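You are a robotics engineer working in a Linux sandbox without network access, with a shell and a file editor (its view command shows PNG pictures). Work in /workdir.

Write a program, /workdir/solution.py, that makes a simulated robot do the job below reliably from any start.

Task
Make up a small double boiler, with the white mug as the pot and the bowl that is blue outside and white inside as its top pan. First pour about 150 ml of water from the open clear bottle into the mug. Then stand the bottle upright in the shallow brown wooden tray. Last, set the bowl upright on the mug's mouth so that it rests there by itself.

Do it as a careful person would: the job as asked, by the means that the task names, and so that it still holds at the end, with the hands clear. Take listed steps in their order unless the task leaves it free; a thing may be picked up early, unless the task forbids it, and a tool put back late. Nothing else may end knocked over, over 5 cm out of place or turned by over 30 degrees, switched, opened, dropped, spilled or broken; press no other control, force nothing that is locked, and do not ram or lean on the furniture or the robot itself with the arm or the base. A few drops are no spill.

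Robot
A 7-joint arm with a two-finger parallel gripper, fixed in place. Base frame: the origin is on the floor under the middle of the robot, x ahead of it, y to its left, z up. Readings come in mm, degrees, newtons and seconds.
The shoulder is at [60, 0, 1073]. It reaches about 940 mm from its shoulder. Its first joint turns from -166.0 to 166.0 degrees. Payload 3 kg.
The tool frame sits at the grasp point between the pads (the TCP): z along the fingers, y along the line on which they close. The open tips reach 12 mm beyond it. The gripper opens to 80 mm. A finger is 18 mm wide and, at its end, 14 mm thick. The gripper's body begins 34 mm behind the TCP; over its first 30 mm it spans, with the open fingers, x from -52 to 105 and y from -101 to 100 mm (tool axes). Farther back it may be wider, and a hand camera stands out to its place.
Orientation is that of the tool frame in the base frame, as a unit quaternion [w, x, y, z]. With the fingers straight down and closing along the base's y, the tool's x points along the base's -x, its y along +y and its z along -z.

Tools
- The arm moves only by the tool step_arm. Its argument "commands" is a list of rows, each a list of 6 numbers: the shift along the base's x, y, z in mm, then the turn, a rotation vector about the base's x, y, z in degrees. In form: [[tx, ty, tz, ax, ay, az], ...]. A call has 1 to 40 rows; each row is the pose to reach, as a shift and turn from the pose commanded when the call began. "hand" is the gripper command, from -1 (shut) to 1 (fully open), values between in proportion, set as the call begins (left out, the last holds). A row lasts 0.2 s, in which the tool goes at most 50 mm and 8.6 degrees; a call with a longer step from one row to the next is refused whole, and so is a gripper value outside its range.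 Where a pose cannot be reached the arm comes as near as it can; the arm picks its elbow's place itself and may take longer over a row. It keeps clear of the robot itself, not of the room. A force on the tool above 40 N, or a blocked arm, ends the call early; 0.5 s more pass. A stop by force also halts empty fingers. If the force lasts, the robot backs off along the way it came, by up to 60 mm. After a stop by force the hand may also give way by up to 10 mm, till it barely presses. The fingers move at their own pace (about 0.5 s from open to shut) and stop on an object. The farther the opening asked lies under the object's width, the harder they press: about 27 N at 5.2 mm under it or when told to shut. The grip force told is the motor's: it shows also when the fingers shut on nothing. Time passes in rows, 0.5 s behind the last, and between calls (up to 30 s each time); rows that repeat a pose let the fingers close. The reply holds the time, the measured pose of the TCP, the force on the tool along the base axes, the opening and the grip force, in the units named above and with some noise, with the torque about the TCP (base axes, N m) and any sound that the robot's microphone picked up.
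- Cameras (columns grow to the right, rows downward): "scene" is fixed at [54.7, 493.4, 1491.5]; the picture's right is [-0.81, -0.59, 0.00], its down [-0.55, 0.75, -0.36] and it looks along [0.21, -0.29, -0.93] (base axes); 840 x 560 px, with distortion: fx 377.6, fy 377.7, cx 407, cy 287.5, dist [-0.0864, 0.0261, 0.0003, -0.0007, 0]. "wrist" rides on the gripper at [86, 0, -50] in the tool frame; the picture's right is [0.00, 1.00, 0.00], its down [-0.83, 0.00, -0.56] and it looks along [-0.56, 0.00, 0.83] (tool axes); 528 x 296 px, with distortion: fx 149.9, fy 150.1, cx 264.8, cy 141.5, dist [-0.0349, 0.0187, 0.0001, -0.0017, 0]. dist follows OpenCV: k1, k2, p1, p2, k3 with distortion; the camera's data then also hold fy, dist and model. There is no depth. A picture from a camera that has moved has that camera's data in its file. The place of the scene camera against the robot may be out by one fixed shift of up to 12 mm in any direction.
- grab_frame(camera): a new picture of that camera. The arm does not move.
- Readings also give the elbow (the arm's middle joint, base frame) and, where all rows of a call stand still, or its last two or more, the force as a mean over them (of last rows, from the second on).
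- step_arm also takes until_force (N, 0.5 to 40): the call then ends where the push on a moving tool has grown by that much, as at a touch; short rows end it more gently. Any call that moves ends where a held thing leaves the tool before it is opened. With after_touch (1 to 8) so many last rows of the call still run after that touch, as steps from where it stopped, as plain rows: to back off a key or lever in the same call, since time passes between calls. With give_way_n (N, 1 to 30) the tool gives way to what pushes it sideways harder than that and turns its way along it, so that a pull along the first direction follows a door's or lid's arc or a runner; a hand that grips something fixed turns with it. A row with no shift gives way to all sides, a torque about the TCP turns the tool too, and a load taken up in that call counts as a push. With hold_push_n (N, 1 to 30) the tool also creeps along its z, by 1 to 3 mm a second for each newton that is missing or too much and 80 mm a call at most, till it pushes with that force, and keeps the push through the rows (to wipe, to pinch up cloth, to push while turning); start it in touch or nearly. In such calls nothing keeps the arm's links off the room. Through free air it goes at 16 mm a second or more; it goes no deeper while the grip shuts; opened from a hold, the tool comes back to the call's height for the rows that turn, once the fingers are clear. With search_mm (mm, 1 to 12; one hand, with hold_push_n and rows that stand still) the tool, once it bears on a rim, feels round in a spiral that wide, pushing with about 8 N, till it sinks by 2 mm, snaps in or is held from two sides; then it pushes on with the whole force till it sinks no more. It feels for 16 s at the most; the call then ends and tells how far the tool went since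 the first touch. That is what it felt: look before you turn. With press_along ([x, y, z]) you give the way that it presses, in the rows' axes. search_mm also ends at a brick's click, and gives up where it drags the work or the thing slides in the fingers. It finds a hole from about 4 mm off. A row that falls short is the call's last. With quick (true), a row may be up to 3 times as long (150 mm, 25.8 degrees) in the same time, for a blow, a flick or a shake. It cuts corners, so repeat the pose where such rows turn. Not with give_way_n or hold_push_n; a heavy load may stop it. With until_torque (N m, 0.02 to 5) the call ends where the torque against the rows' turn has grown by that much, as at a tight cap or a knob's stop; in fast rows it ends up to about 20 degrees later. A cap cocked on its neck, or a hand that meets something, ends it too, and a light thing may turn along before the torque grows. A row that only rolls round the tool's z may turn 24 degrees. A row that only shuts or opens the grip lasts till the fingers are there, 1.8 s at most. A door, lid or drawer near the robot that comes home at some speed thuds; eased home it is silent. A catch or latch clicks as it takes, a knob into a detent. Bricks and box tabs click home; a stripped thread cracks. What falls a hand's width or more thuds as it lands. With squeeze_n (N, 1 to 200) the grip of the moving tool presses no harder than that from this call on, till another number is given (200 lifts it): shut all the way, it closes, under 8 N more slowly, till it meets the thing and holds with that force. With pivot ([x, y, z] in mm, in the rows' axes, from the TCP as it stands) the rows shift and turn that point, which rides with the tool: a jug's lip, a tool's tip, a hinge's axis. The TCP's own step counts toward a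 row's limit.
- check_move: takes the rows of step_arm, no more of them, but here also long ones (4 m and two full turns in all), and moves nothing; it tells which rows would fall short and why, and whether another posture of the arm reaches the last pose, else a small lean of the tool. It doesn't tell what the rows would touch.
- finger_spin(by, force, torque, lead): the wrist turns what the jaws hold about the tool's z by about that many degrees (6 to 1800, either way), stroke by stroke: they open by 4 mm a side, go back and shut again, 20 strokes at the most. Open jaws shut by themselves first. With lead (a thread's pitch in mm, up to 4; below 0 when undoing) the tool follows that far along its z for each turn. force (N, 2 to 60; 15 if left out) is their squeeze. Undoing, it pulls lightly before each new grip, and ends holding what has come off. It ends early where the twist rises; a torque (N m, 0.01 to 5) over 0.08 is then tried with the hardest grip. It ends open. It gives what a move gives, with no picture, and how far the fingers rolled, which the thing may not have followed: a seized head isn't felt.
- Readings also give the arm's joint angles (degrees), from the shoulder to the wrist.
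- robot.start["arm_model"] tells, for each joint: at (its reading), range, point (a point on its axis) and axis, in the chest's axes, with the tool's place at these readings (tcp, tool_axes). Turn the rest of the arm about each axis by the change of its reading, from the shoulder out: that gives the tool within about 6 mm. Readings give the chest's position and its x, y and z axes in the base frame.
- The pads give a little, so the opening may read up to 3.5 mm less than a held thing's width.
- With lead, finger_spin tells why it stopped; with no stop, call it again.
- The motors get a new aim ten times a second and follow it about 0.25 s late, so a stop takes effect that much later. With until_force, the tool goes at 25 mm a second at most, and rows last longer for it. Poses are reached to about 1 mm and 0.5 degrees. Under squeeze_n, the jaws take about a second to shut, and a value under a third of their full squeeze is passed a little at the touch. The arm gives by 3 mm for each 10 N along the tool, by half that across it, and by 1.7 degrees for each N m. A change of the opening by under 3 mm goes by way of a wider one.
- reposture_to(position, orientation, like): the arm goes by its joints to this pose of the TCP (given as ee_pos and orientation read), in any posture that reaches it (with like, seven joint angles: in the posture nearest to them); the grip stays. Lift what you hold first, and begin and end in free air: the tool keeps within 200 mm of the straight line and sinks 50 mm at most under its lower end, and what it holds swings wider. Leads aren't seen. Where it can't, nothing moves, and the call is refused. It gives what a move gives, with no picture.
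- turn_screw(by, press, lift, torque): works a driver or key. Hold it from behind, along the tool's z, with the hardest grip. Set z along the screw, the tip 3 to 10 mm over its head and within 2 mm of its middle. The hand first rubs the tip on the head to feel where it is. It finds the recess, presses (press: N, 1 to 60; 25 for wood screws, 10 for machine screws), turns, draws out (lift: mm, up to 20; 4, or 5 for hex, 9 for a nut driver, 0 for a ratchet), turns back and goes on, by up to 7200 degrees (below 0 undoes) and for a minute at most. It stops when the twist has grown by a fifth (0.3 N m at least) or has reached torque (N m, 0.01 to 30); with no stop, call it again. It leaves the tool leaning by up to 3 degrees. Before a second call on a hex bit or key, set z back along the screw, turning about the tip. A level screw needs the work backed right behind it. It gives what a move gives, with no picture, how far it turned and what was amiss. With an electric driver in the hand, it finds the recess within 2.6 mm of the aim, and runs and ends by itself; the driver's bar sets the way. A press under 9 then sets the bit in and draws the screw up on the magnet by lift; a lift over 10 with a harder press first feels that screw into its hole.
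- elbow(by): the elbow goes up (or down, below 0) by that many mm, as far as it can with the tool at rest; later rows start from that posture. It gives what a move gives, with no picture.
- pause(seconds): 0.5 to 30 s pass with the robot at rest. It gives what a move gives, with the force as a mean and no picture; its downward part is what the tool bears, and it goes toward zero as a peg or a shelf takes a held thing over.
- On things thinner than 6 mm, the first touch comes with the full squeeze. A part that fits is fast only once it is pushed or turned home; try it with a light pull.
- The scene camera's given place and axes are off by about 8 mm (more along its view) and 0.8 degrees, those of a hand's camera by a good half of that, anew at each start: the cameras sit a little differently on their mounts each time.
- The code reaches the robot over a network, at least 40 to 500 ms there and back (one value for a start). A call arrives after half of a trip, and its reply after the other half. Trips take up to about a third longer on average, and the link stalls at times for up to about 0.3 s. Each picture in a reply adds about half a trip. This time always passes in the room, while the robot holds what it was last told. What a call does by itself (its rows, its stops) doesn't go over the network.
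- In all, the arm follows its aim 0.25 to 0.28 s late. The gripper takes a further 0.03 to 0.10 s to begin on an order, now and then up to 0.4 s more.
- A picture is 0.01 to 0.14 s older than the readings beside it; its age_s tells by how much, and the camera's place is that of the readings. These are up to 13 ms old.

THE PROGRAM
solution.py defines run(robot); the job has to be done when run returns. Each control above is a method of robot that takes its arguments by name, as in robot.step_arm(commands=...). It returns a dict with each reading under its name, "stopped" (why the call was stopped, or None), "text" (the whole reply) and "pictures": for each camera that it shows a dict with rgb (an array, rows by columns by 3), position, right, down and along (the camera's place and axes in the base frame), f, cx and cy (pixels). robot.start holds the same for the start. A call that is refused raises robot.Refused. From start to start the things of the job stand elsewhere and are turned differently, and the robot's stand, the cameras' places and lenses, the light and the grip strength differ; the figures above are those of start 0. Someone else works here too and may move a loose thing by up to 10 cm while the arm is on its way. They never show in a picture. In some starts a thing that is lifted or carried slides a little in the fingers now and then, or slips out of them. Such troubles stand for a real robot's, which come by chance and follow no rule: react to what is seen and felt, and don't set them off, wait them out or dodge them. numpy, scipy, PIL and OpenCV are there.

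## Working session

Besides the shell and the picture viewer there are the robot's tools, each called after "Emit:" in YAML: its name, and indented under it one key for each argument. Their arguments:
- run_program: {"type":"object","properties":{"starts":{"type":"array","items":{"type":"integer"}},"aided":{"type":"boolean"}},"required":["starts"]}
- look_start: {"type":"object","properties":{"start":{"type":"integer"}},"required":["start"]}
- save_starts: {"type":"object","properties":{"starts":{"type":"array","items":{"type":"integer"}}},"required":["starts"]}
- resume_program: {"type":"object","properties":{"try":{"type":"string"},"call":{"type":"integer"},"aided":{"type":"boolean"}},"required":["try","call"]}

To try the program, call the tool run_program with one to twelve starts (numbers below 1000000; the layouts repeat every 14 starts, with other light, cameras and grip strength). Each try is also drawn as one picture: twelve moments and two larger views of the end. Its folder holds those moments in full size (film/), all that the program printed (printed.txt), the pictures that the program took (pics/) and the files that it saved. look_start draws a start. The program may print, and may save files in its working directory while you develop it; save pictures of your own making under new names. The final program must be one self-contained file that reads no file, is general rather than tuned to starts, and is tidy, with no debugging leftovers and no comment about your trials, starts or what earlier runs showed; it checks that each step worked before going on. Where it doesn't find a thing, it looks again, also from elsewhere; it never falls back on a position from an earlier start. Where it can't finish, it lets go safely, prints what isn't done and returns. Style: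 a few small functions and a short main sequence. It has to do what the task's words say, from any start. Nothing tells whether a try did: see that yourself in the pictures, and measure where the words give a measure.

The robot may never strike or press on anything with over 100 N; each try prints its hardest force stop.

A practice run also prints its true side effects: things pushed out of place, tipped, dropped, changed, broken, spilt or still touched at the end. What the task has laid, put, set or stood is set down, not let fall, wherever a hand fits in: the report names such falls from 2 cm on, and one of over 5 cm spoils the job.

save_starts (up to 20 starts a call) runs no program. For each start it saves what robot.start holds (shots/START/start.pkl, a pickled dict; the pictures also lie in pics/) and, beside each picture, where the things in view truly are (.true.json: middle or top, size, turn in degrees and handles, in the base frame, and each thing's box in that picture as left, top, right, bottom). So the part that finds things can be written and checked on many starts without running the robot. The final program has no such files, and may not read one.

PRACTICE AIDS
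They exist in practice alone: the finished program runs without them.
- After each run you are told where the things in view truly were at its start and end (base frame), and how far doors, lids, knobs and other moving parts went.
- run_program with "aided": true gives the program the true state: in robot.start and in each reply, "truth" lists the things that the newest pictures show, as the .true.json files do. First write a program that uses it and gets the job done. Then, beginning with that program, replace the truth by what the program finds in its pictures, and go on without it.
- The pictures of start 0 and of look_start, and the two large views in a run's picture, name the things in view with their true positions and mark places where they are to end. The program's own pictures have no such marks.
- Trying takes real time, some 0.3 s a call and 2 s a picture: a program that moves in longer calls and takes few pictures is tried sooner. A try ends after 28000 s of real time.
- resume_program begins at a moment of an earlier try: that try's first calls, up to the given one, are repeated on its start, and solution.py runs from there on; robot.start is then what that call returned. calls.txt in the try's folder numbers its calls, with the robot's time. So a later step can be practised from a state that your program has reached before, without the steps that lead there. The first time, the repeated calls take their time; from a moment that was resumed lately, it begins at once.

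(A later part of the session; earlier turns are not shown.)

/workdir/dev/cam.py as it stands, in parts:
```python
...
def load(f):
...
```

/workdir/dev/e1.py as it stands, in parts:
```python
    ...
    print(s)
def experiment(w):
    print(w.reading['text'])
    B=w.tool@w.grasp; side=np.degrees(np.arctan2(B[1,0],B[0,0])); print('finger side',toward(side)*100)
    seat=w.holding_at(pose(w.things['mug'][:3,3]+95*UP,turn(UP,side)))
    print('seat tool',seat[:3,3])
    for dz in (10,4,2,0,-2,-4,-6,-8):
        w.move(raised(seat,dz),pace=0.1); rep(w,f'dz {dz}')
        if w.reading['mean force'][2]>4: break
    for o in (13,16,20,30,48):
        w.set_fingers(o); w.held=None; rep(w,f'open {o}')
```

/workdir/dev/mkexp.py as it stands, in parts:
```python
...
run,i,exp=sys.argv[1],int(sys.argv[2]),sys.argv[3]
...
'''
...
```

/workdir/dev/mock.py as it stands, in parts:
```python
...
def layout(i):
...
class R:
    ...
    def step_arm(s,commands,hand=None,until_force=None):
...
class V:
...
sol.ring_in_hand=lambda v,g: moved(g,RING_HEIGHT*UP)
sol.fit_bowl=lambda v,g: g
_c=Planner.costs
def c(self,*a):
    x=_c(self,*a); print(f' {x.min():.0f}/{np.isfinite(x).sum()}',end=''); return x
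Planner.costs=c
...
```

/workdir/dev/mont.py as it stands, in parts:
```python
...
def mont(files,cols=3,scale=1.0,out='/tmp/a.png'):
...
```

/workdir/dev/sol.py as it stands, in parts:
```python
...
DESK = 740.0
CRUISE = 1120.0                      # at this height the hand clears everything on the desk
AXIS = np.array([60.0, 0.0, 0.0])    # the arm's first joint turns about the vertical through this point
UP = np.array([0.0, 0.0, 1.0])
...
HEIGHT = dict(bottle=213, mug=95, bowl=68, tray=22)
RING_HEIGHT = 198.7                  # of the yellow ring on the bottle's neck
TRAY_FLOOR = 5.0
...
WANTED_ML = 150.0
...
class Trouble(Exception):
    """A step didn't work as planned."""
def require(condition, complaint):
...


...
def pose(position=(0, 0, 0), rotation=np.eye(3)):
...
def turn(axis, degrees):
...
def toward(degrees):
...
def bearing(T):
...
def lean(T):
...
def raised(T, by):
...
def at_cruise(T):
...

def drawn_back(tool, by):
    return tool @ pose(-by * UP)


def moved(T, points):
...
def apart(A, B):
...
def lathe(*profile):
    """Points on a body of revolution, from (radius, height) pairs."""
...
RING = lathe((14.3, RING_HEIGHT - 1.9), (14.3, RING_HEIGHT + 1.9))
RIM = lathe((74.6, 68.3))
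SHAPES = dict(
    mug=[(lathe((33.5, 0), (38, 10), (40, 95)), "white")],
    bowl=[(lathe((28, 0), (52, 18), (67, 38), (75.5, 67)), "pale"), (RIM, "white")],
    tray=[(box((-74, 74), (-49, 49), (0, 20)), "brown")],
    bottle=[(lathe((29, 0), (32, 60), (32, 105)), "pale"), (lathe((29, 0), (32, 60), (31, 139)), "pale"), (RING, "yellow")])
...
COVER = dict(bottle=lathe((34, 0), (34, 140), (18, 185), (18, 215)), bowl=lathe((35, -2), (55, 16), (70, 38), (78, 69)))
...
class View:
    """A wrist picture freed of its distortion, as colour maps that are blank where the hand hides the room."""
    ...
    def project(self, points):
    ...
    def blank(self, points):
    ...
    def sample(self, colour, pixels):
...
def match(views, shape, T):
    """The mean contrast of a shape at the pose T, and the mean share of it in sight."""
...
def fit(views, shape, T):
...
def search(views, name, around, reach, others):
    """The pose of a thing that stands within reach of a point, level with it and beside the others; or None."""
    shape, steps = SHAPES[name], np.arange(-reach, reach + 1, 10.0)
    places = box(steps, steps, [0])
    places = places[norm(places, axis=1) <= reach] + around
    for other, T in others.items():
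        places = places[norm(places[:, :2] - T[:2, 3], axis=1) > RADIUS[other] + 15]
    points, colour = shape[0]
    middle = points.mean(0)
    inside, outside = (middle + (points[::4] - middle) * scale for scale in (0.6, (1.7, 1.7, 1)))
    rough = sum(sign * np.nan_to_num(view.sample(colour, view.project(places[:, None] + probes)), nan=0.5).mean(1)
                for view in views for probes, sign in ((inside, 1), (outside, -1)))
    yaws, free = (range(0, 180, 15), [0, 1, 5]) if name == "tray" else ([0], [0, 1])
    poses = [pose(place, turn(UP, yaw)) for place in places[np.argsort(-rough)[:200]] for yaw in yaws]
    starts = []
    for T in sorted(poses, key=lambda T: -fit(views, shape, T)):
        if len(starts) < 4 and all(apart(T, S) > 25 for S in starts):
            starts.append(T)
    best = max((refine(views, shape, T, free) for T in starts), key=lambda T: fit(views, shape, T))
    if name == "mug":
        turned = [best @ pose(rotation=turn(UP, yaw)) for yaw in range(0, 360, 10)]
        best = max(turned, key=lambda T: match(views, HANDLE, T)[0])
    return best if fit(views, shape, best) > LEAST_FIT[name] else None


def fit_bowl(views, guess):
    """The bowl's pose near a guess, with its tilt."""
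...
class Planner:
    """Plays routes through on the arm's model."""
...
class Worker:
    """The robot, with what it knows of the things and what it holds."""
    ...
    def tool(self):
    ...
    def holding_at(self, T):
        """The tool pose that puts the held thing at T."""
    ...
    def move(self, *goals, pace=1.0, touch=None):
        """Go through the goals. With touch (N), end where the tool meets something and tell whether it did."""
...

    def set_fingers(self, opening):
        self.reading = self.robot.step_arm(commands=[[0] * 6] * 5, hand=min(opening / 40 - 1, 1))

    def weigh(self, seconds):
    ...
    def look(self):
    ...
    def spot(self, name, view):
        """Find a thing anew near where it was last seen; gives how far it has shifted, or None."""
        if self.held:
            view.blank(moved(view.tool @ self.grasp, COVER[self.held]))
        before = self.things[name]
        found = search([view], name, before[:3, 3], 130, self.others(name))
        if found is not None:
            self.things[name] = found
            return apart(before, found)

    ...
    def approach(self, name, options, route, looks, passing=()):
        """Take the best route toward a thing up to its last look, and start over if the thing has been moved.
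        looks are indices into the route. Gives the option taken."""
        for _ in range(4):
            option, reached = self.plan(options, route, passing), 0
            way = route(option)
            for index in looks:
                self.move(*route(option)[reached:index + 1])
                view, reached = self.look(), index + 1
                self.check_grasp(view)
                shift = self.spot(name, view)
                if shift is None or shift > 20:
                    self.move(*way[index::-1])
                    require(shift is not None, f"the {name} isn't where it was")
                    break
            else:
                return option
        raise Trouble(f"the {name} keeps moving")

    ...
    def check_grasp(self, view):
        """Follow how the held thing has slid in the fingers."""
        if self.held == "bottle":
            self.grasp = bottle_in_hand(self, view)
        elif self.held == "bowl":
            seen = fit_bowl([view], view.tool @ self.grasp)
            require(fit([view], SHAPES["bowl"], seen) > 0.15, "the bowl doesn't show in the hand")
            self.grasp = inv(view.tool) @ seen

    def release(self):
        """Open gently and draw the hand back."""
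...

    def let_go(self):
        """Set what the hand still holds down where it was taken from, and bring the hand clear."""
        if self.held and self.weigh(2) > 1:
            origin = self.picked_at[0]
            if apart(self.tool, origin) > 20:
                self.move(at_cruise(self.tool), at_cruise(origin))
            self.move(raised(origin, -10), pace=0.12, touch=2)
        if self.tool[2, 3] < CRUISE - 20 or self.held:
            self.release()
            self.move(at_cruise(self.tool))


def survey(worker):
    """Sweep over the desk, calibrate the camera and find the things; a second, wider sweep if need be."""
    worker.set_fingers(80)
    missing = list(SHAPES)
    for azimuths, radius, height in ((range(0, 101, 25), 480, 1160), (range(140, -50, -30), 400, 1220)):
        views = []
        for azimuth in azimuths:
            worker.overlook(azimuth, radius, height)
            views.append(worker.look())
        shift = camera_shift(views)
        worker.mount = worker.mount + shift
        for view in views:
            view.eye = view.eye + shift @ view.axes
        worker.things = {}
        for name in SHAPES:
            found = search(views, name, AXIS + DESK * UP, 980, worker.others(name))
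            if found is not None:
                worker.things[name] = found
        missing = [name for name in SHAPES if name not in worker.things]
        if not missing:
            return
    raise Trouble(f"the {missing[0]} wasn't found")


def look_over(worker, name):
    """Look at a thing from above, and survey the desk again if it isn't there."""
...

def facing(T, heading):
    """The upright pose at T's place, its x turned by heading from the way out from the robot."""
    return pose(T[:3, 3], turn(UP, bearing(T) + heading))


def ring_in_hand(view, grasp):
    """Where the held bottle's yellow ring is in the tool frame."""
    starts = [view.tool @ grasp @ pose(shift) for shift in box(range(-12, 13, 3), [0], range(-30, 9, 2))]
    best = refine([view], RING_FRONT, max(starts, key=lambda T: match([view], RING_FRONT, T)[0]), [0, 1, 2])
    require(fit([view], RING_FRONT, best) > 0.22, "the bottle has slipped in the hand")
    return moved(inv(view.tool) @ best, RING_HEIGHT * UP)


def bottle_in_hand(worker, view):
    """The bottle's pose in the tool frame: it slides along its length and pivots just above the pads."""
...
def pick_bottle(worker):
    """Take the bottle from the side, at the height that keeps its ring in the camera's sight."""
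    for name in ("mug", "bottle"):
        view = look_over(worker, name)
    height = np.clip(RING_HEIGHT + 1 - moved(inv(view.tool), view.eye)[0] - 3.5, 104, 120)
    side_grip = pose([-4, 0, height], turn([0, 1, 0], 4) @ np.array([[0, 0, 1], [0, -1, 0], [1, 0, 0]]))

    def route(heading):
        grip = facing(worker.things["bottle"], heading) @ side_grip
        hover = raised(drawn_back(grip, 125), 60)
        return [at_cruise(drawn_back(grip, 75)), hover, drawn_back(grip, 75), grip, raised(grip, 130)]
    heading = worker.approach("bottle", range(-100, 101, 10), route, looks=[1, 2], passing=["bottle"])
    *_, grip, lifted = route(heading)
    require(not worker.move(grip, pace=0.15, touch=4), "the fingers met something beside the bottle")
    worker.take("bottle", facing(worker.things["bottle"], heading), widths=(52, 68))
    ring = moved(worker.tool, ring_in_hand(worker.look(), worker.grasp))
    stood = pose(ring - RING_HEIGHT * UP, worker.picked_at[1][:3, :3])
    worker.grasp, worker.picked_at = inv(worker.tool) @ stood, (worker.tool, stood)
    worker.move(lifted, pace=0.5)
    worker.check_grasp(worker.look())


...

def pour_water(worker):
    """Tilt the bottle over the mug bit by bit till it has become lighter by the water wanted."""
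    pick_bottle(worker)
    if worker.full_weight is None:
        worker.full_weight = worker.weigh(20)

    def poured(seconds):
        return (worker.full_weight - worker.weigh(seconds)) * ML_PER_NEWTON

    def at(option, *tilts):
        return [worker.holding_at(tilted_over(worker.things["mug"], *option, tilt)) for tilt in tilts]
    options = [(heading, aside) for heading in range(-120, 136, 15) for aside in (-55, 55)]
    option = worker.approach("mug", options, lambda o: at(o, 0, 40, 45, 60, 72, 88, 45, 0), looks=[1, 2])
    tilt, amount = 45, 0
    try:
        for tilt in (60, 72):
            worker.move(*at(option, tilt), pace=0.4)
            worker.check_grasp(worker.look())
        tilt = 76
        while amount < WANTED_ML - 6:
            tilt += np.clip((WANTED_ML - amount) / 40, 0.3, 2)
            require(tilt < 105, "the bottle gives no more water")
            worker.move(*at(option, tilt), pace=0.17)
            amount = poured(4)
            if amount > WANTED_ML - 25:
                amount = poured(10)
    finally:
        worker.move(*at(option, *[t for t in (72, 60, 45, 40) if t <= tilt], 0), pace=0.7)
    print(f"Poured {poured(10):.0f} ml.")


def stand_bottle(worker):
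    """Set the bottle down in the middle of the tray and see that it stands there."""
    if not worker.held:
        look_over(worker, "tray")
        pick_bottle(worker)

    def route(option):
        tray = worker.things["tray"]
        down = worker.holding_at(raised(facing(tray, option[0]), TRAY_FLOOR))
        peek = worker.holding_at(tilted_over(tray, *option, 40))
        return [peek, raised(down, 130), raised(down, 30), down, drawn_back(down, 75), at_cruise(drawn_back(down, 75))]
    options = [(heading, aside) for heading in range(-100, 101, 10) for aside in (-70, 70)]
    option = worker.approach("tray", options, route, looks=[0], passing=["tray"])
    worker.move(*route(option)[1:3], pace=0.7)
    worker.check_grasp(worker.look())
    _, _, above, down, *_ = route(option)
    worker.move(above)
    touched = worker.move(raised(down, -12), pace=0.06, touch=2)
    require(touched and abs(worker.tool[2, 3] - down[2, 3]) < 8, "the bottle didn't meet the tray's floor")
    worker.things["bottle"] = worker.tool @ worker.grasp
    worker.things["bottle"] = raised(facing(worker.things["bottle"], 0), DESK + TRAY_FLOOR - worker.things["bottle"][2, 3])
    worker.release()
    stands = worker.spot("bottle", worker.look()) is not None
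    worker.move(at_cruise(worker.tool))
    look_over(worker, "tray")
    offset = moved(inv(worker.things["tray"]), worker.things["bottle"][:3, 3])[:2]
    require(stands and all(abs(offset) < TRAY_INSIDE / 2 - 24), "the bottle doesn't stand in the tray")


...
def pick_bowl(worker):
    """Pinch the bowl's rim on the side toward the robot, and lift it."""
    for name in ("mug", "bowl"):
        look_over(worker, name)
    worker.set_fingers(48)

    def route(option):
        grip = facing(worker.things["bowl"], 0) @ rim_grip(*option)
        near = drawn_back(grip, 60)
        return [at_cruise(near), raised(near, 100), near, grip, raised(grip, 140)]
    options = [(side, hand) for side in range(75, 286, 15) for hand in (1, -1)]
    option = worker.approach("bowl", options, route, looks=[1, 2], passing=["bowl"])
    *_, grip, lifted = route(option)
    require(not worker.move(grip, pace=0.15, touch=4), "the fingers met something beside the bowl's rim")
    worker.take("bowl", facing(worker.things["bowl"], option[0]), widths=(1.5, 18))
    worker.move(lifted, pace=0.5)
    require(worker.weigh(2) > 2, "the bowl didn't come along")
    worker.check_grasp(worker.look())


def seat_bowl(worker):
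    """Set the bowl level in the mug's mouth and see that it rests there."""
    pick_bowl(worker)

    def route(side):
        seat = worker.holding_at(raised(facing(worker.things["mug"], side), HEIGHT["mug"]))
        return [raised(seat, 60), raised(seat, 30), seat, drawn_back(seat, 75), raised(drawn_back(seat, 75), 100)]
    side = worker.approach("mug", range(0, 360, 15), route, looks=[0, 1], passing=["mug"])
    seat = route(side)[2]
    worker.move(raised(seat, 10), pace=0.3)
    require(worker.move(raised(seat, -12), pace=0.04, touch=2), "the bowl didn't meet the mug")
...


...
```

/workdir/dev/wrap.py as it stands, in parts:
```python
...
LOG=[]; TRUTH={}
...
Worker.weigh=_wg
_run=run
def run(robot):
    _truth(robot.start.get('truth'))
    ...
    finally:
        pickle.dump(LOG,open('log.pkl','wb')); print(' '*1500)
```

Emit:
resume_program:
  try: "009_start9"
  call: 79
  aided: true

```text
start 9: the program ran to its end; ended at 324 s after 37 calls; force stops 0; side effects: none; picture: runs/010_start9/film.png
truly, at the start (base frame, mm): water bottle middle [712.0, 611.0, 846.0], turned 153.0 degrees; mug middle [368.0, 580.0, 787.0], turned 0.0 degrees; piece tray top [155.0, 478.0, 745.0], turned 54.0 degrees; bowl middle [420.0, 780.0, 774.0], turned 0.0 degrees; piece tray middle [155.0, 478.0, 751.0], turned 54.0 degrees
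truly, at the end (base frame, mm): water bottle middle [151.0, 481.0, 851.0], turned -136.0 degrees; mug middle [368.0, 580.0, 787.0], turned 0.0 degrees; piece tray top [155.0, 478.0, 745.0], turned 54.0 degrees; bowl middle [348.0, 580.0, 867.0], turned 27.0 degrees; piece tray middle [155.0, 478.0, 751.0], turned 54.0 degrees; lid middle [230.0, 850.0, 746.0], turned 0.0 degrees; kitchen scale middle [705.0, 795.0, 749.0], turned 0.0 degrees
truly, parts that move: work light switch turns from -10 (shut) to 10 (open) degrees: 10 at the start, 10 to 10 on the way, 10 at the end; top desk pedestal drawer slides from 0 (shut) to 455 (open) mm: 0 at the start, 0 to 0 on the way, 0 at the end; clock rocker turns from -6 (shut) to 6 (open) degrees: 6 at the start, 6 to 6 on the way, 6 at the end; clock battery lid turns from 0 (shut) to 110 (open) degrees: -0 at the start, -0 to -0 on the way, -0 at the end
0] tilt 0 | seen [349.9 580.9 867.5] n [ 0.4 -0.6]
dz -6 tool [407.6 532.5 887.6] F [1.26, -1.87, 9.21] M [0.1, 0.11, 0.04] w 9.8 true [354.0, 580.0, 870.0] tilt 2 | seen [351.2 579.8 868.5] n [ 1.2 -1.3]
open 13 tool [407.3 532.3 888.4] F [-0.08, 0.19, 0.34] M [0.0, 0.02, -0.01] w 12.9 true [354.0, 580.0, 869.0] tilt 2 | seen [351.9 579.9 867.9] n [-1.6 -0.5]
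open 16 tool [407.3 532.3 888.5] F [-0.15, 0.13, 0.08] M [0.03, 0.03, 0.0] w 16.2 true [353.0, 580.0, 869.0] tilt 3 | seen [351.7 579.5 868. ] n [-3.5 -0.5]
open 20 tool [407.2 532.3 888.5] F [-0.42, 0.13, 0.2] M [0.02, 0.02, -0.03] w 20.0 true [352.0, 580.0, 868.0] tilt 5 | seen [350.4 579.2 867.9] n [-5.  -0.3]
open 30 tool [407.1 532.4 888.5] F [-0.39, 0.55, -0.05] M [-0.01, -0.02, -0.03] w 30.5 true [350.0, 580.0, 867.0] tilt 9 | seen [346.9 579.8 867. ] n [-9. -0.]
open 48 tool [407.1 532.4 888.5] F [0.09, -0.07, 0.0] M [-0.02, -0.03, 0.0] w 48.5 true [348.0, 580.0, 867.0] tilt 12 | seen [344.9 580.9 866.2] n [-11.2  -0.3]
```

```bash
cd /workdir; grep -v '^ *$' runs/010_start9/printed.txt | cut -c1-400
```

```text
time: 247.1
ee_pos: [407.4, 530.8, 922.3]
orientation: [-0.132, 0.903, 0.404, -0.068]
wrist_force: [0.2, 0.4, -3.2]
mean force: [0.22, -0.2, -3.35]
moment: [-0.14, -0.18, 0.02]
width: 9.9
finger_force: 21.1
joint angles: [24.7, 28.3, 31.2, 108.6, 3.9, 46.3, -178.2]
elbow: [237.5, 127.6, 1317.6]
chest position: [0.1, 0.2, 1073.2]
chest axes: [[1.0, 0.0, 0.0], [0.0, 1.0, -0.0001], [0.0, 0.0001, 1.0]]
finger side [ 74.9 -66.3   0. ]
seat tool [406.4 532.3 890.4]
dz 10 tool [406.5 532.5 900.2] F [0.05, -0.17, -3.41] M [-0.13, -0.15, 0.02] w 9.9 true [353.0, 580.0, 880.0] tilt 0 | seen [350.5 579.5 878.8] n [ 0.1 -0.3]
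dz 4 tool [406.3 531.7 894.4] F [-0.12, -0.12, -3.29] M [-0.17, -0.19, 0.0] w 9.9 true [353.0, 579.0, 875.0] tilt 0 | seen [350.2 578.8 873. ] n [ 0.1 -0.4]
dz 2 tool [406.9 532.6 892.3] F [0.12, -0.03, -3.29] M [-0.16, -0.18, 0.03] w 9.9 true [353.0, 580.0, 873.0] tilt 0 | seen [349.9 580.5 871.3] n [ 0.2 -0.4]
dz 0 tool [406.7 532.7 890.4] F [-0.06, 0.03, -3.48] M [-0.13, -0.17, -0.01] w 9.9 true [353.0, 580.0, 871.0] tilt 0 | seen [349.7 580.5 869.2] n [ 0.3 -0.4]
dz -2 tool [406.4 531.6 888.8] F [0.27, -0.18, -2.23] M [-0.07, -0.16, 0.01] w 9.9 true [353.0, 579.0, 869.0] tilt 0 | seen [349.3 579.6 867.6] n [ 0.4 -0.5]
dz -4 tool [406.9 533.  888.5] F [0.9, -0.1, 2.55] M [0.11, -0.12, -0.04] w 9.9 true [354.0, 580.0, 869.0] tilt 0 | seen [349.9 580.9 867.5] n [ 0.4 -0.6]
dz -6 tool [407.6 532.5 887.6] F [1.26, -1.87, 9.21] M [0.1, 0.11, 0.04] w 9.8 true [354.0, 580.0, 870.0] tilt 2 | seen [351.2 579.8 868.5] n [ 1.2 -1.3]
open 13 tool [407.3 532.3 888.4] F [-0.08, 0.19, 0.34] M [0.0, 0.02, -0.01] w 12.9 true [354.0, 580.0, 869.0] tilt 2 | seen [351.9 579.9 867.9] n [-1.6 -0.5]
open 16 tool [407.3 532.3 888.5] F [-0.15, 0.13, 0.08] M [0.03, 0.03, 0.0] w 16.2 true [353.0, 580.0, 869.0] tilt 3 | seen [351.7 579.5 868. ] n [-3.5 -0.5]
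open 20 tool [407.2 532.3 888.5] F [-0.42, 0.13, 0.2] M [0.02, 0.02, -0.03] w 20.0 true [352.0, 580.0, 868.0] tilt 5 | seen [350.4 579.2 867.9] n [-5.  -0.3]
open 30 tool [407.1 532.4 888.5] F [-0.39, 0.55, -0.05] M [-0.01, -0.02, -0.03] w 30.5 true [350.0, 580.0, 867.0] tilt 9 | seen [346.9 579.8 867. ] n [-9. -0.]
open 48 tool [407.1 532.4 888.5] F [0.09, -0.07, 0.0] M [-0.02, -0.03, 0.0] w 48.5 true [348.0, 580.0, 867.0] tilt 12 | seen [344.9 580.9 866.2] n [-11.2  -0.3]
```

```bash
cd /workdir/dev
cat > e2.py <<'EOF'
exec(open('e1.py').read().split('def experiment')[0]) if False else None
def rep(w,tag):
    v=w.look(); t=TRUTH['bowl']; g=fit_bowl([v],v.tool@w.grasp)
    print(f"{tag} true {t['centre']} tilt {t['tilt']} mug {TRUTH['mug']['centre']} | seen {moved(g,34*UP)} n {np.degrees(g[:2,2])} w {w.reading['width']}")
    return g
def settle(w,weight):
    step=[0,0,0]
    for i in range(30):
        w.reading=w.robot.step_arm(commands=[[*step,0,0,0]]*4)
        force=np.array(w.reading['mean force']); foot=(w.tool@w.grasp-w.tool)[:3,3]
        moment=1000*np.array(w.reading['moment'])-np.cross(foot,force)
        support=force[2]+weight; bears=np.array([-moment[1],moment[0]])/max(support,1)
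        print('   ',i,w.tool[:3,3],'F',force,'bears',bears.round() if support>2 else '')
        if support<2.5: step=[0,0,-0.8]
        elif norm(bears)<16: return True
        else: step=[*(-0.8*bears/norm(bears)).tolist(),0]
def experiment(w):
    weight=w.weigh(3)
    B=w.tool@w.grasp; side=np.degrees(np.arctan2(B[1,0],B[0,0]))
    for off in ((0,0),(-6,3),(-3,-5)):
        seat=w.holding_at(pose(w.things['mug'][:3,3]+(*off,95),turn(UP,side)))
        w.move(raised(seat,8),pace=0.3); w.move(raised(seat,2),pace=0.1)
        print(settle(w,weight)); rep(w,'settled')
        w.set_fingers(17); w.set_fingers(48); g=rep(w,'open')
        if lean(g)>7: break
        w.set_fingers(0); w.move(raised(w.tool,10),pace=0.2); w.check_grasp(w.look())
EOF
python mkexp.py 009_start9 25 e2.py
```

```text
(no output)
```

Emit:
resume_program:
  try: "009_start9"
  call: 79
  aided: true

```text
start 9: the program ran to its end; ended at 364 s after 66 calls; force stops 0; side effects: none; picture: runs/011_start9/film.png
truly, at the start (base frame, mm): water bottle middle [712.0, 611.0, 846.0], turned 153.0 degrees; mug middle [368.0, 580.0, 787.0], turned 0.0 degrees; piece tray top [155.0, 478.0, 745.0], turned 54.0 degrees; bowl middle [420.0, 780.0, 774.0], turned 0.0 degrees; piece tray middle [155.0, 478.0, 751.0], turned 54.0 degrees
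truly, at the end (base frame, mm): water bottle middle [151.0, 481.0, 851.0], turned -136.0 degrees; mug middle [368.0, 580.0, 787.0], turned 0.0 degrees; piece tray top [155.0, 478.0, 745.0], turned 54.0 degrees; bowl middle [350.0, 581.0, 867.0], turned 28.0 degrees; piece tray middle [155.0, 478.0, 751.0], turned 54.0 degrees; lid middle [230.0, 850.0, 746.0], turned 0.0 degrees; kitchen scale middle [705.0, 795.0, 749.0], turned 0.0 degrees
s [16. -6.]
    17 [403.1 533.1 886.4] F [ 0.2 -0.1  2.2] bears [  6. -14.]
True
settled true [350.0, 580.0, 867.0] tilt 0 mug [368.0, 580.0, 787.0] | seen [347.8 579.9 866.2] n [ 0.2 -0.6] w 9.8
open true [350.0, 580.0, 867.0] tilt 0 mug [368.0, 580.0, 787.0] | seen [346.5 580.9 865.5] n [ 0.3 -0.8] w 48.1
  [5] in hand [ -2.  -64.3  41.9] lean 0.4 width 9.8 err [-3.8  0.7 -1.9] true 1
    0 [404.4 527.1 892.4] F [-0.1  0.2 -3.2] bears 
    1 [404.3 526.9 891.3] F [-0.4 -0.  -3.2] bears 
    2 [404.1 526.9 890.3] F [-0.2 -0.  -3.4] bears 
    3 [404.1 527.  890.3] F [ 0.1 -0.1 -3.3] bears 
    4 [404.  527.  889.1] F [-0.1  0.  -3.2] bears 
    5 [404.  527.1 888.6] F [-0.4  0.2 -2.5] bears 
    6 [404.3 527.1 888.8] F [ 0.1  0.  -0.7] bears [ -4. -10.]
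True
settled true [351.0, 574.0, 869.0] tilt 0 mug [368.0, 580.0, 787.0] | seen [347.9 574.4 867.7] n [ 0.  -0.1] w 9.8
open true [350.0, 581.0, 867.0] tilt 14 mug [368.0, 580.0, 787.0] | seen [346.4 581.9 865.5] n [-3.7 12.6] w 48.1
```

```bash
cd /workdir; grep -v '^ *$' runs/011_start9/printed.txt | cut -c1-200
```

```text
  weigh 3 3.23 
    0 [406.  532.3 893.5] F [ 0.1  0.2 -3.1] bears 
    1 [406.2 532.3 892.3] F [-0.2 -0.1 -3.5] bears 
    2 [405.9 532.8 891.4] F [ 0.1 -0.1 -3.2] bears 
    3 [406.2 532.5 890.3] F [-0.1 -0.1 -3.3] bears 
    4 [405.9 532.5 889.3] F [-0.1  0.1 -3.1] bears 
    5 [405.9 532.5 889.3] F [ 0.1 -0.4 -3.1] bears 
    6 [406.  532.6 888.8] F [ 0.   0.3 -1.7] bears 
    7 [406.3 532.4 888.5] F [-0.  -0.3  1.6] bears [ 31. -12.]
    8 [405.7 532.4 888.6] F [ 0.8 -0.4  0.5] bears [33. -4.]
    9 [405.7 532.4 888.6] F [ 0.8 -0.4  0.4] bears [ 19. -21.]
    10 [404.4 533.1 888.6] F [ 1.2 -0.4  0.1] bears [20. -9.]
    11 [403.6 533.1 887.5] F [ 0.5 -0.9 -2.6] bears 
    12 [403.7 532.9 887. ] F [-0.2 -1.2 -2. ] bears 
    13 [403.7 533.3 886.9] F [-0.2 -2.3 -0.4] bears [17.  9.]
    14 [403.2 533.2 886.9] F [ 1.2 -2.2 -0.3] bears [-3. 12.]
True
settled true [350.0, 580.0, 867.0] tilt 0 mug [368.0, 580.0, 788.0] | seen [347.3 580.4 866.4] n [ 0.3 -0.4] w 10.0
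open true [350.0, 580.0, 867.0] tilt 0 mug [368.0, 580.0, 787.0] | seen [346.2 580.8 865.5] n [ 0.4 -1. ] w 48.2
  [2] in hand [ -2.1 -64.2  42. ] lean 0.3 width 9.8 err [-3.3  0.1 -1.7] true 0
    0 [401.9 535.2 892.3] F [ 0.2 -0.1 -3.4] bears 
    1 [402.1 536.2 891.3] F [ 0.   0.2 -3.3] bears 
    2 [402.1 536.2 891.3] F [-0.1  0.1 -3.3] bears 
    3 [401.9 536.2 890.5] F [-0.1  0.1 -3.5] bears 
    4 [401.8 535.2 889.5] F [ 0.  -0.1 -3.2] bears 
    5 [402.1 536.2 888.8] F [-0.1  0.  -2.3] bears 
    6 [401.8 535.1 889. ] F [ 0.2 -0.1 -1. ] bears [-5. 25.]
    7 [401.8 535.  888.1] F [ 0.1 -0.8  1.1] bears [17. 26.]
    8 [401.8 535.  888.1] F [ 0.5 -0.7  0.5] bears [11. 30.]
    9 [401.2 534.5 887.9] F [ 0.1  0.6 -0.3] bears [-3. 30.]
    10 [401.2 533.6 887.8] F [ 0.5  0.8 -0.2] bears [ 1. 29.]
    11 [401.2 533.1 887.7] F [ 0.8  1.8 -0.6] bears [-29.   9.]
    12 [402.1 532.8 887.5] F [ 0.1  0.6 -0.2] bears [-18.  -8.]
    13 [402.1 532.8 887.5] F [-0.1  0.4 -0.5] bears [-34.  -3.]
    14 [403.  533.2 886.9] F [-0.6  0.8 -2.6] bears 
    15 [403.  533.2 886.8] F [-1.1  0.8 -1.7] bears 
    16 [403.  533.2 886.7] F [-0.6  0.2 -0.8] bears [16. -6.]
    17 [403.1 533.1 886.4] F [ 0.2 -0.1  2.2] bears [  6. -14.]
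True
settled true [350.0, 580.0, 867.0] tilt 0 mug [368.0, 580.0, 787.0] | seen [347.8 579.9 866.2] n [ 0.2 -0.6] w 9.8
open true [350.0, 580.0, 867.0] tilt 0 mug [368.0, 580.0, 787.0] | seen [346.5 580.9 865.5] n [ 0.3 -0.8] w 48.1
  [5] in hand [ -2.  -64.3  41.9] lean 0.4 width 9.8 err [-3.8  0.7 -1.9] true 1
    0 [404.4 527.1 892.4] F [-0.1  0.2 -3.2] bears 
    1 [404.3 526.9 891.3] F [-0.4 -0.  -3.2] bears 
    2 [404.1 526.9 890.3] F [-0.2 -0.  -3.4] bears 
    3 [404.1 527.  890.3] F [ 0.1 -0.1 -3.3] bears 
    4 [404.  527.  889.1] F [-0.1  0.  -3.2] bears 
    5 [404.  527.1 888.6] F [-0.4  0.2 -2.5] bears 
    6 [404.3 527.1 888.8] F [ 0.1  0.  -0.7] bears [ -4. -10.]
True
settled true [351.0, 574.0, 869.0] tilt 0 mug [368.0, 580.0, 787.0] | seen [347.9 574.4 867.7] n [ 0.  -0.1] w 9.8
open true [350.0, 581.0, 867.0] tilt 14 mug [368.0, 580.0, 787.0] | seen [346.4 581.9 865.5] n [-3.7 12.6] w 48.1
```

```bash
cd /workdir/dev; python - <<'EOF'
import pickle,cv2
from mont import mont
ims=[]
for r in ('009_start4','009_start9'):
    L=pickle.load(open(f'../runs/{r}/log.pkl','rb'))
    for i in (11,12,13,14,15,16):
        im=L[i]['pic']['rgb'][:,:,::-1].copy(); cv2.putText(im,f"{r} {i}",(4,290),0,0.55,(0,0,255),2); ims.append(im)
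mont(ims,3)
EOF
```

```text
(no output)
```

View /tmp/a.png

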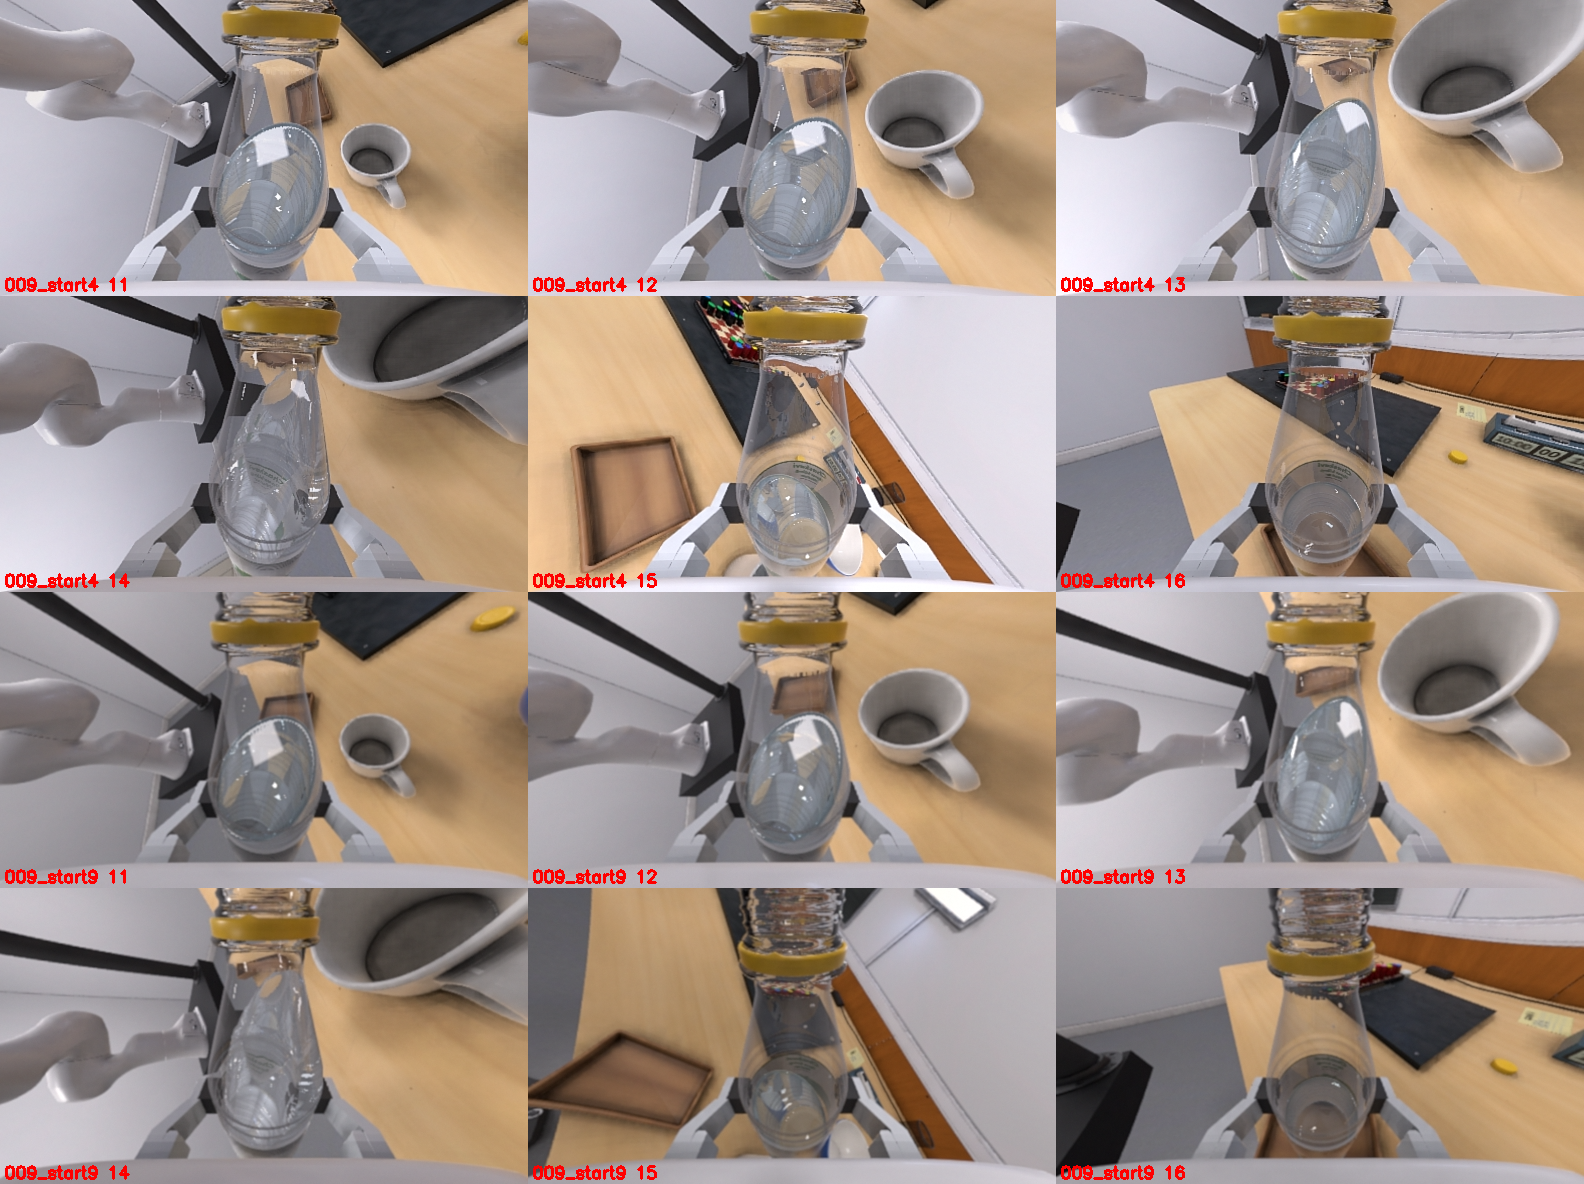

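```bash
cd /workdir/dev; cp sol.py sol_v1.py; python - <<'EOF'
s=open('sol.py').read()
def rep(a,b,n=1):
    global s
    assert s.count(a)==n,(a,s.count(a))
    s=s.replace(a,b)
def between(a,b,new):
    global s
    i=s.index(a); j=s.index(b,i) if b else len(s)
    s=s[:i]+new+s[j:]

rep('''def drawn_back(tool, by):''','''def facing(T, heading):
    """T, turned about its own z till its x points heading degrees left of the way out from the robot."""
    x, y, _ = toward(bearing(T) + heading) @ T[:3, :3]
    return T @ pose(rotation=turn(UP, np.degrees(np.arctan2(y, x))))


def drawn_back(tool, by):''')
between('def facing(T, heading):\n    """The upright','def ring_in_hand','')
rep('''    """The pose of a thing that stands within reach of a point, level with it and beside the others; or None."""''',
    '''    """The pose of a thing within reach of the pose around, level with it and beside the others; or None."""''')
rep('''<= reach] + around\n''','''<= reach] + around[:3, 3]\n''')
rep('''poses = [pose(place, turn(UP, yaw)) for''','''poses = [pose(place, around[:3, :3] @ turn(UP, yaw)) for''')
rep('''search([view], name, before[:3, 3], 130''','''search([view], name, before, 130''')
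rep('''search(views, name, AXIS + DESK * UP, 980''','''search(views, name, pose(AXIS + DESK * UP), 980''')
rep('''    def set_fingers(self, opening):''','''    def nudge(self, shift):
        """Make a small step and feel the force and, about the held thing's foot, the moment (N mm)."""
        self.reading = self.robot.step_arm(commands=[[*shift.tolist(), 0, 0, 0]] * 4)
        require(not self.reading["stopped"], self.reading["stopped"])
        force, foot = np.array(self.reading["mean force"]), self.tool[:3, :3] @ self.grasp[:3, 3]
        return force, 1000 * np.array(self.reading["moment"]) - np.cross(foot, force)

    def set_fingers(self, opening):''')
rep('''self.move(*route(option)[reached:index + 1])''','''self.move(*route(option)[reached:index + 1], pace=0.5 if reached else 1)''')
between('    def let_go(self):','def survey(worker)','''    def let_go(self):
        """Set what the hand still holds down where it was taken from, and bring the hand clear."""
        self.weigh(1)
        if self.held and self.reading["width"] > 1.5:
            origin = self.picked_at[0]
            if apart(self.tool, origin) > 20:
                self.move(at_cruise(self.tool), at_cruise(origin), pace=0.6)
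            self.move(raised(origin, -10), pace=0.12, touch=2)
        if self.held or self.tool[2, 3] < CRUISE - 20:
            self.release()
            self.move(at_cruise(self.tool))


''')
rep('''    return moved(inv(view.tool) @ best, RING_HEIGHT * UP)''','''    return moved(inv(view.tool) @ best, RING_HEIGHT * UP) * (1, 0, 1)      # the fingers keep it centred''')
rep('''RING_HEIGHT + 1 - moved(inv(view.tool), view.eye)[0] - 3.5, 104, 120''','''RING_HEIGHT - 1 - moved(inv(view.tool), view.eye)[0], 104, 120''')
between('    option = worker.approach("mug", options, lambda o','def stand_bottle','''    option = worker.approach("mug", options, lambda o: at(o, 0, 40, 45, 60, 72, 88, 45, 0), looks=[1, 2, 3, 4])
    tilt, amount = 76, poured(6)
    try:
        while amount < WANTED_ML - 8:        # the rest runs out as the bottle is weighed and tilted back
            tilt += np.clip((WANTED_ML - 20 - amount) / 40, 0.3, 2)
            require(tilt < 105, "the bottle gives no more water")
            worker.move(*at(option, tilt), pace=0.17)
            amount = poured(6)
    finally:
        worker.move(*at(option, 72, 60, 45, 40, 0), pace=0.7)
    worker.check_grasp(worker.look())
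    amount = poured(15)
    require(amount > WANTED_ML - 25, "too little water was poured")
    print(f"Poured {amount:.0f} ml.")


''')
between('    worker.things["bottle"] = worker.tool @ worker.grasp','    worker.release()\n    stands','''    worker.things["bottle"] = raised(worker.things["tray"], TRAY_FLOOR)
''')
rep('''    for name in ("mug", "bowl"):
        look_over(worker, name)
    worker.set_fingers(48)''','''    if worker.things["bowl"][2, 3] < DESK + 50:      # else it hides the mug
        look_over(worker, "mug")
    look_over(worker, "bowl")
    worker.set_fingers(48)''')
between('def seat_bowl(worker):',None,'''def settle(worker):
    """Feel the held bowl's foot into the mug's mouth: down while it hangs free, else away from where it bears."""
    weight, step, heights = worker.weigh(3), -0.8 * UP, []
    for _ in range(45):
        force, moment = worker.nudge(step)
        support, step = force[2] + weight, -0.8 * UP
        if support > 3:
            heights.append(worker.tool[2, 3])
            bears_at = np.cross(UP, moment) / support
            sunk = heights[0] - heights[-1] > 1.2
            if norm(bears_at) < 16 and (sunk or len(heights) > 7):
                break
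            step = -0.8 * bears_at / norm(bears_at)
    require(heights, "the bowl didn't meet the mug")


def seat_bowl(worker):
    """Set the bowl level in the mug's mouth and see that it rests there."""
    pick_bowl(worker)

    def route(side):
        seat = worker.holding_at(raised(facing(worker.things["mug"], side), HEIGHT["mug"]))
        return [raised(seat, 60), raised(seat, 30), raised(seat, 4), drawn_back(seat, 75), raised(drawn_back(seat, 75), 100)]
    side = worker.approach("mug", range(0, 360, 15), route, looks=[0, 1], passing=["mug"])
    require(not worker.move(route(side)[2], pace=0.1, touch=2), "the bowl met something above the mug")
    settle(worker)
    worker.things["bowl"] = worker.tool @ worker.grasp
    worker.release()
    worker.move(raised(worker.tool, 100))
    view = worker.look()
    bowl = worker.things["bowl"] = fit_bowl([view], worker.things["bowl"])
    off = norm(bowl[:3, 3] - raised(worker.things["mug"], HEIGHT["mug"])[:3, 3])
    require(fit([view], SHAPES["bowl"], bowl) > 0.25 and off < 12 and lean(bowl) < 6, "the bowl doesn't sit level on the mug")
    worker.move(at_cruise(worker.tool))


# ---------------------------------------------------------------- the job

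def attempt(worker, step):
    """Do a step; after a mishap, let go safely and try again."""
    for _ in range(5):
        try:
            return step(worker)
        except (Trouble, worker.robot.Refused) as mishap:
            print(f"{step.__name__}: {mishap}")
            worker.let_go()
    raise Trouble("too many mishaps")


def run(robot):
    worker = Worker(robot)
    to_do = [survey, pour_water, stand_bottle, seat_bowl]
    try:
        while to_do:
            attempt(worker, to_do[0])
            to_do.pop(0)
        print("The double boiler is made up.")
    except (Trouble, robot.Refused) as mishap:
        print(f"Stopped: {mishap}. Not done: {', '.join(step.__name__ for step in to_do)}.")
''')
open('sol.py','w').write(s)
EOF
cat > t_pour.py <<'EOF'
import pickle,glob,sys
from sol import *
np.set_printoptions(precision=1,suppress=True,linewidth=200)
for f in sorted(glob.glob('../runs/009*/log.pkl')):
    L=pickle.load(open(f,'rb'))
    for i in (11,12,13,14):
        e=L[i]; v=View(e['pic'],e['tool'],e['width'],e['mount']); v.blank(moved(v.tool@e['grasp'],COVER['bottle']))
        T=search([v],'mug',e['things']['mug'],130,{k:e['things'][k] for k in('bowl','tray')})
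        print(f,i,None if T is None else (T[:2,3]-e['L']['mug'][:2],round(fit([v],SHAPES['mug'],T),2)), match([v],SHAPES['mug'],e['things']['mug']).round(2).tolist())
EOF
python t_pour.py
```

```text
../runs/009_start4/log.pkl 11 (array([ 1.5, -2.9]), np.float64(0.54)) [0.35, 0.7]
../runs/009_start4/log.pkl 12 (array([ 1.4, -2.6]), np.float64(0.53)) [0.45, 0.67]
../runs/009_start4/log.pkl 13 None [0.11, 0.3]
../runs/009_start4/log.pkl 14 None [0.03, 0.14]
../runs/009_start9/log.pkl 11 (array([-1.2,  0.5]), np.float64(0.54)) [0.56, 0.85]
../runs/009_start9/log.pkl 12 (array([-1.4, -0.4]), np.float64(0.53)) [0.5, 0.78]
../runs/009_start9/log.pkl 13 None [0.24, 0.49]
../runs/009_start9/log.pkl 14 None [0.05, 0.2]
```

```bash
cd /workdir/dev; cat > t_pour.py <<'EOF'
import pickle,glob,sys
from sol import *
np.set_printoptions(precision=2,suppress=True,linewidth=200)
for f in sorted(glob.glob('../runs/009*/log.pkl')):
    L=pickle.load(open(f,'rb'))
    for i in (13,14):
        e=L[i]; v=View(e['pic'],e['tool'],e['width'],e['mount']); v.blank(moved(v.tool@e['grasp'],COVER['bottle']))
        def m(d):
            s=v.sample('pale',v.project(moved(pose(d)@e['things']['mug'],lathe((30,95)))[None])); return np.nanmean(s) if np.isfinite(s).any() else -1, np.isfinite(s).mean()
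        print(f,i,np.array(m(np.zeros(3))),np.array([m(30*toward(a))[0] for a in range(0,360,45)]),np.array([m(60*toward(a))[0] for a in range(0,360,45)]))
EOF
python t_pour.py
```

```text
../runs/009_start4/log.pkl 13 [1.   0.53] [0.71 0.93 1.   1.   1.   1.   0.94 0.68] [ 0.4   0.75  1.    0.86  1.   -1.   -1.    0.43]
../runs/009_start4/log.pkl 14 [1.   0.19] [0.22 1.   1.   1.   1.   1.   0.88 0.55] [ 0.34 -1.   -1.   -1.   -1.   -1.   -1.    0.33]
../runs/009_start9/log.pkl 13 [1.   0.75] [0.71 0.86 0.94 0.91 0.92 1.   0.77 0.64] [ 0.42  0.76  0.98  0.83  0.64 -1.    0.5   0.47]
../runs/009_start9/log.pkl 14 [1.   0.25] [0.57 1.   1.   1.   1.   1.   0.78 0.56] [ 0.42 -1.   -1.   -1.   -1.   -1.    0.34  0.37]
```

```bash
cd /workdir/dev; python - <<'EOF'
s=open('sol.py').read()
def rep(a,b,n=1):
    global s
    assert s.count(a)==n,(a,s.count(a))
    s=s.replace(a,b)
def between(a,b,new):
    global s
    i=s.index(a); j=s.index(b,i) if b else len(s)
    s=s[:i]+new+s[j:]
between('    option = worker.approach("mug", options, lambda o','    finally:','''    option = worker.approach("mug", options, lambda o: at(o, 0, 40, 45, 60, 72, 88, 45, 0), looks=[1, 2])
    try:
        for tilt in (60, 72):
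            worker.move(*at(option, tilt), pace=0.4)
            view = worker.look()
            worker.check_grasp(view)
            require(mouth_shows(view, worker.things["mug"]), "the mug isn't under the bottle")
        tilt, amount = 76, poured(6)
        while amount < WANTED_ML - 8:        # the rest runs out as the bottle is weighed and tilted back
            tilt += np.clip((WANTED_ML - 20 - amount) / 40, 0.3, 2)
            require(tilt < 105, "the bottle gives no more water")
            worker.move(*at(option, tilt), pace=0.17)
            amount = poured(6)
''')
rep('''        worker.move(*at(option, 72, 60, 45, 40, 0), pace=0.7)''','''        now = lean(worker.tool @ worker.grasp)
        worker.move(*at(option, *[t for t in (72, 60, 45, 40) if t < now], 0), pace=0.7)''')
rep('''def pour_water(worker):''','''def mouth_shows(view, mug):
    """Whether no desk shows where the mug's mouth should be."""
    return np.mean(view.sample("pale", view.project(moved(mug, MOUTH))[None]) < 0.5) < 0.1


def pour_water(worker):''')
rep('''RIM = lathe((74.6, 68.3))
''','''RIM = lathe((74.6, 68.3))
MOUTH = lathe((30, 95))
''')
rep('''        if self.held:
            view.blank(moved(view.tool @ self.grasp, COVER[self.held]))
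''','')
rep('''        """Follow how the held thing has slid in the fingers."""
        if self.held == "bottle":
            self.grasp = bottle_in_hand(self, view)
        elif self.held == "bowl":
            seen = fit_bowl([view], view.tool @ self.grasp)
            require(fit([view], SHAPES["bowl"], seen) > 0.15, "the bowl doesn't show in the hand")
            self.grasp = inv(view.tool) @ seen
''','''        """Follow how the held thing has slid in the fingers, and blank it out of the view."""
        if self.held == "bottle":
            self.grasp = bottle_in_hand(self, view)
        elif self.held == "bowl":
            seen = fit_bowl([view], view.tool @ self.grasp)
            require(fit([view], SHAPES["bowl"], seen) > 0.15, "the bowl doesn't show in the hand")
            self.grasp = inv(view.tool) @ seen
        if self.held:
            view.blank(moved(view.tool @ self.grasp, COVER[self.held]))
''')
open('sol.py','w').write(s)

w=open('wrap.py').read()
w=w.replace("_run=run\n","""_ms=mouth_shows
def mouth_shows(view,mug):
    x=view.sample('pale',view.project(moved(mug,MOUTH))[None]); print(f'  mouth wood {np.mean(x<0.5):.2f} min {np.nanmin(np.r_[x[0],9]):.2f} seen {np.isfinite(x).mean():.2f}'); return _ms(view,mug)
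_n=Worker.nudge
def _nu(self,shift):
    f,m=_n(self,shift); print('    nudge',shift,self.tool[:3,3],f,(np.cross(UP,m)[:2]/(f[2]+3.2)).round() if f[2]>-1 else '',*(['w',self.reading['width']] if f[2]>-1 else [])); return f,m
Worker.nudge=_nu
_fb=fit_bowl
def fit_bowl(views,guess):
    T=_fb(views,guess); print(f'      bowl fit {fit(views,SHAPES["bowl"],T):.2f} foot {T[:3,3]} lean {lean(T):.1f}'); return T
_run=run
""")
w=w.replace("pickle.dump(LOG,open('log.pkl','wb'));","print('FINAL',{k:(t.get('centre'),t.get('tilt')) for k,t in TRUTH.items()}); pickle.dump(LOG,open('log.pkl','wb'));")
open('wrap.py','w').write(w)

m=open('mock.py').read()
m=m.replace("sol.fit_bowl=lambda v,g: g","sol.fit_bowl=lambda v,g: g\nsol.mouth_shows=lambda v,g: True\nsol.fit=lambda *a: 1\nsol.settle=lambda w: w.move(raised(w.tool,-5))")
open('mock.py','w').write(m)
EOF
cat > mock2.py <<'EOF'
# inject a mishap at every look; see that let_go gets back
import mock, sys
from mock import *
Planner.costs=mock._c; Worker.plan=mock._p
import io,contextlib
for i in range(14):
    out=[]
    for n in range(1,24):
        r=R(i); w=Worker(r); r.w=w; w.things=layout(i); cnt=[0]
        def look(s):
            cnt[0]+=1
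            if cnt[0]==n: raise Trouble('injected')
            return V(s.tool)
        Worker.look=look
        try:
            with contextlib.redirect_stdout(io.StringIO()):
                r.cur='bottle'; pour_water(w); stand_bottle(w); r.cur='bowl'; r.poured=0; seat_bowl(w)
            break
        except Trouble as e:
            if str(e)!='injected': out.append((n,'FIRST',str(e)))
            held=w.held
            if n in (1,2,3,4,5): continue
            try: w.let_go()
            except Trouble as e: out.append((n,held,str(e)))
    print(i,out,flush=True)
EOF
python mock.py 0 9; timeout 570 python mock2.py
```

```text
 0:  26/9 80 | 347/10 (105, -55) |Poured 149 ml.
 1263/16 (-100, 70) | 244/9 (120, 1) | 18/17 45 |   minz 71 t 166 cpu 4.7

 9:  39/6 30 | 453/6 (105, -55) |Poured 149 ml.
 1253/18 (70, 70) | 319/6 (225, 1) | 15/14 255 |   minz 71 t 167 cpu 4.5
0 [(12, 'bottle', 'the arm fell short of a pose'), (13, 'bottle', 'the arm fell short of a pose')]
1 []
2 [(12, 'bottle', 'the arm fell short of a pose'), (13, 'bottle', 'the arm fell short of a pose')]
3 []
4 []
5 []
6 []
7 []
8 [(9, 'bottle', 'the arm fell short of a pose'), (10, 'bottle', 'the arm fell short of a pose'), (11, 'bottle', 'the arm fell short of a pose')]
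Still running in the background as job /tmp/bash_jobs.1000/0f76fc593552 (pid 2942).
```

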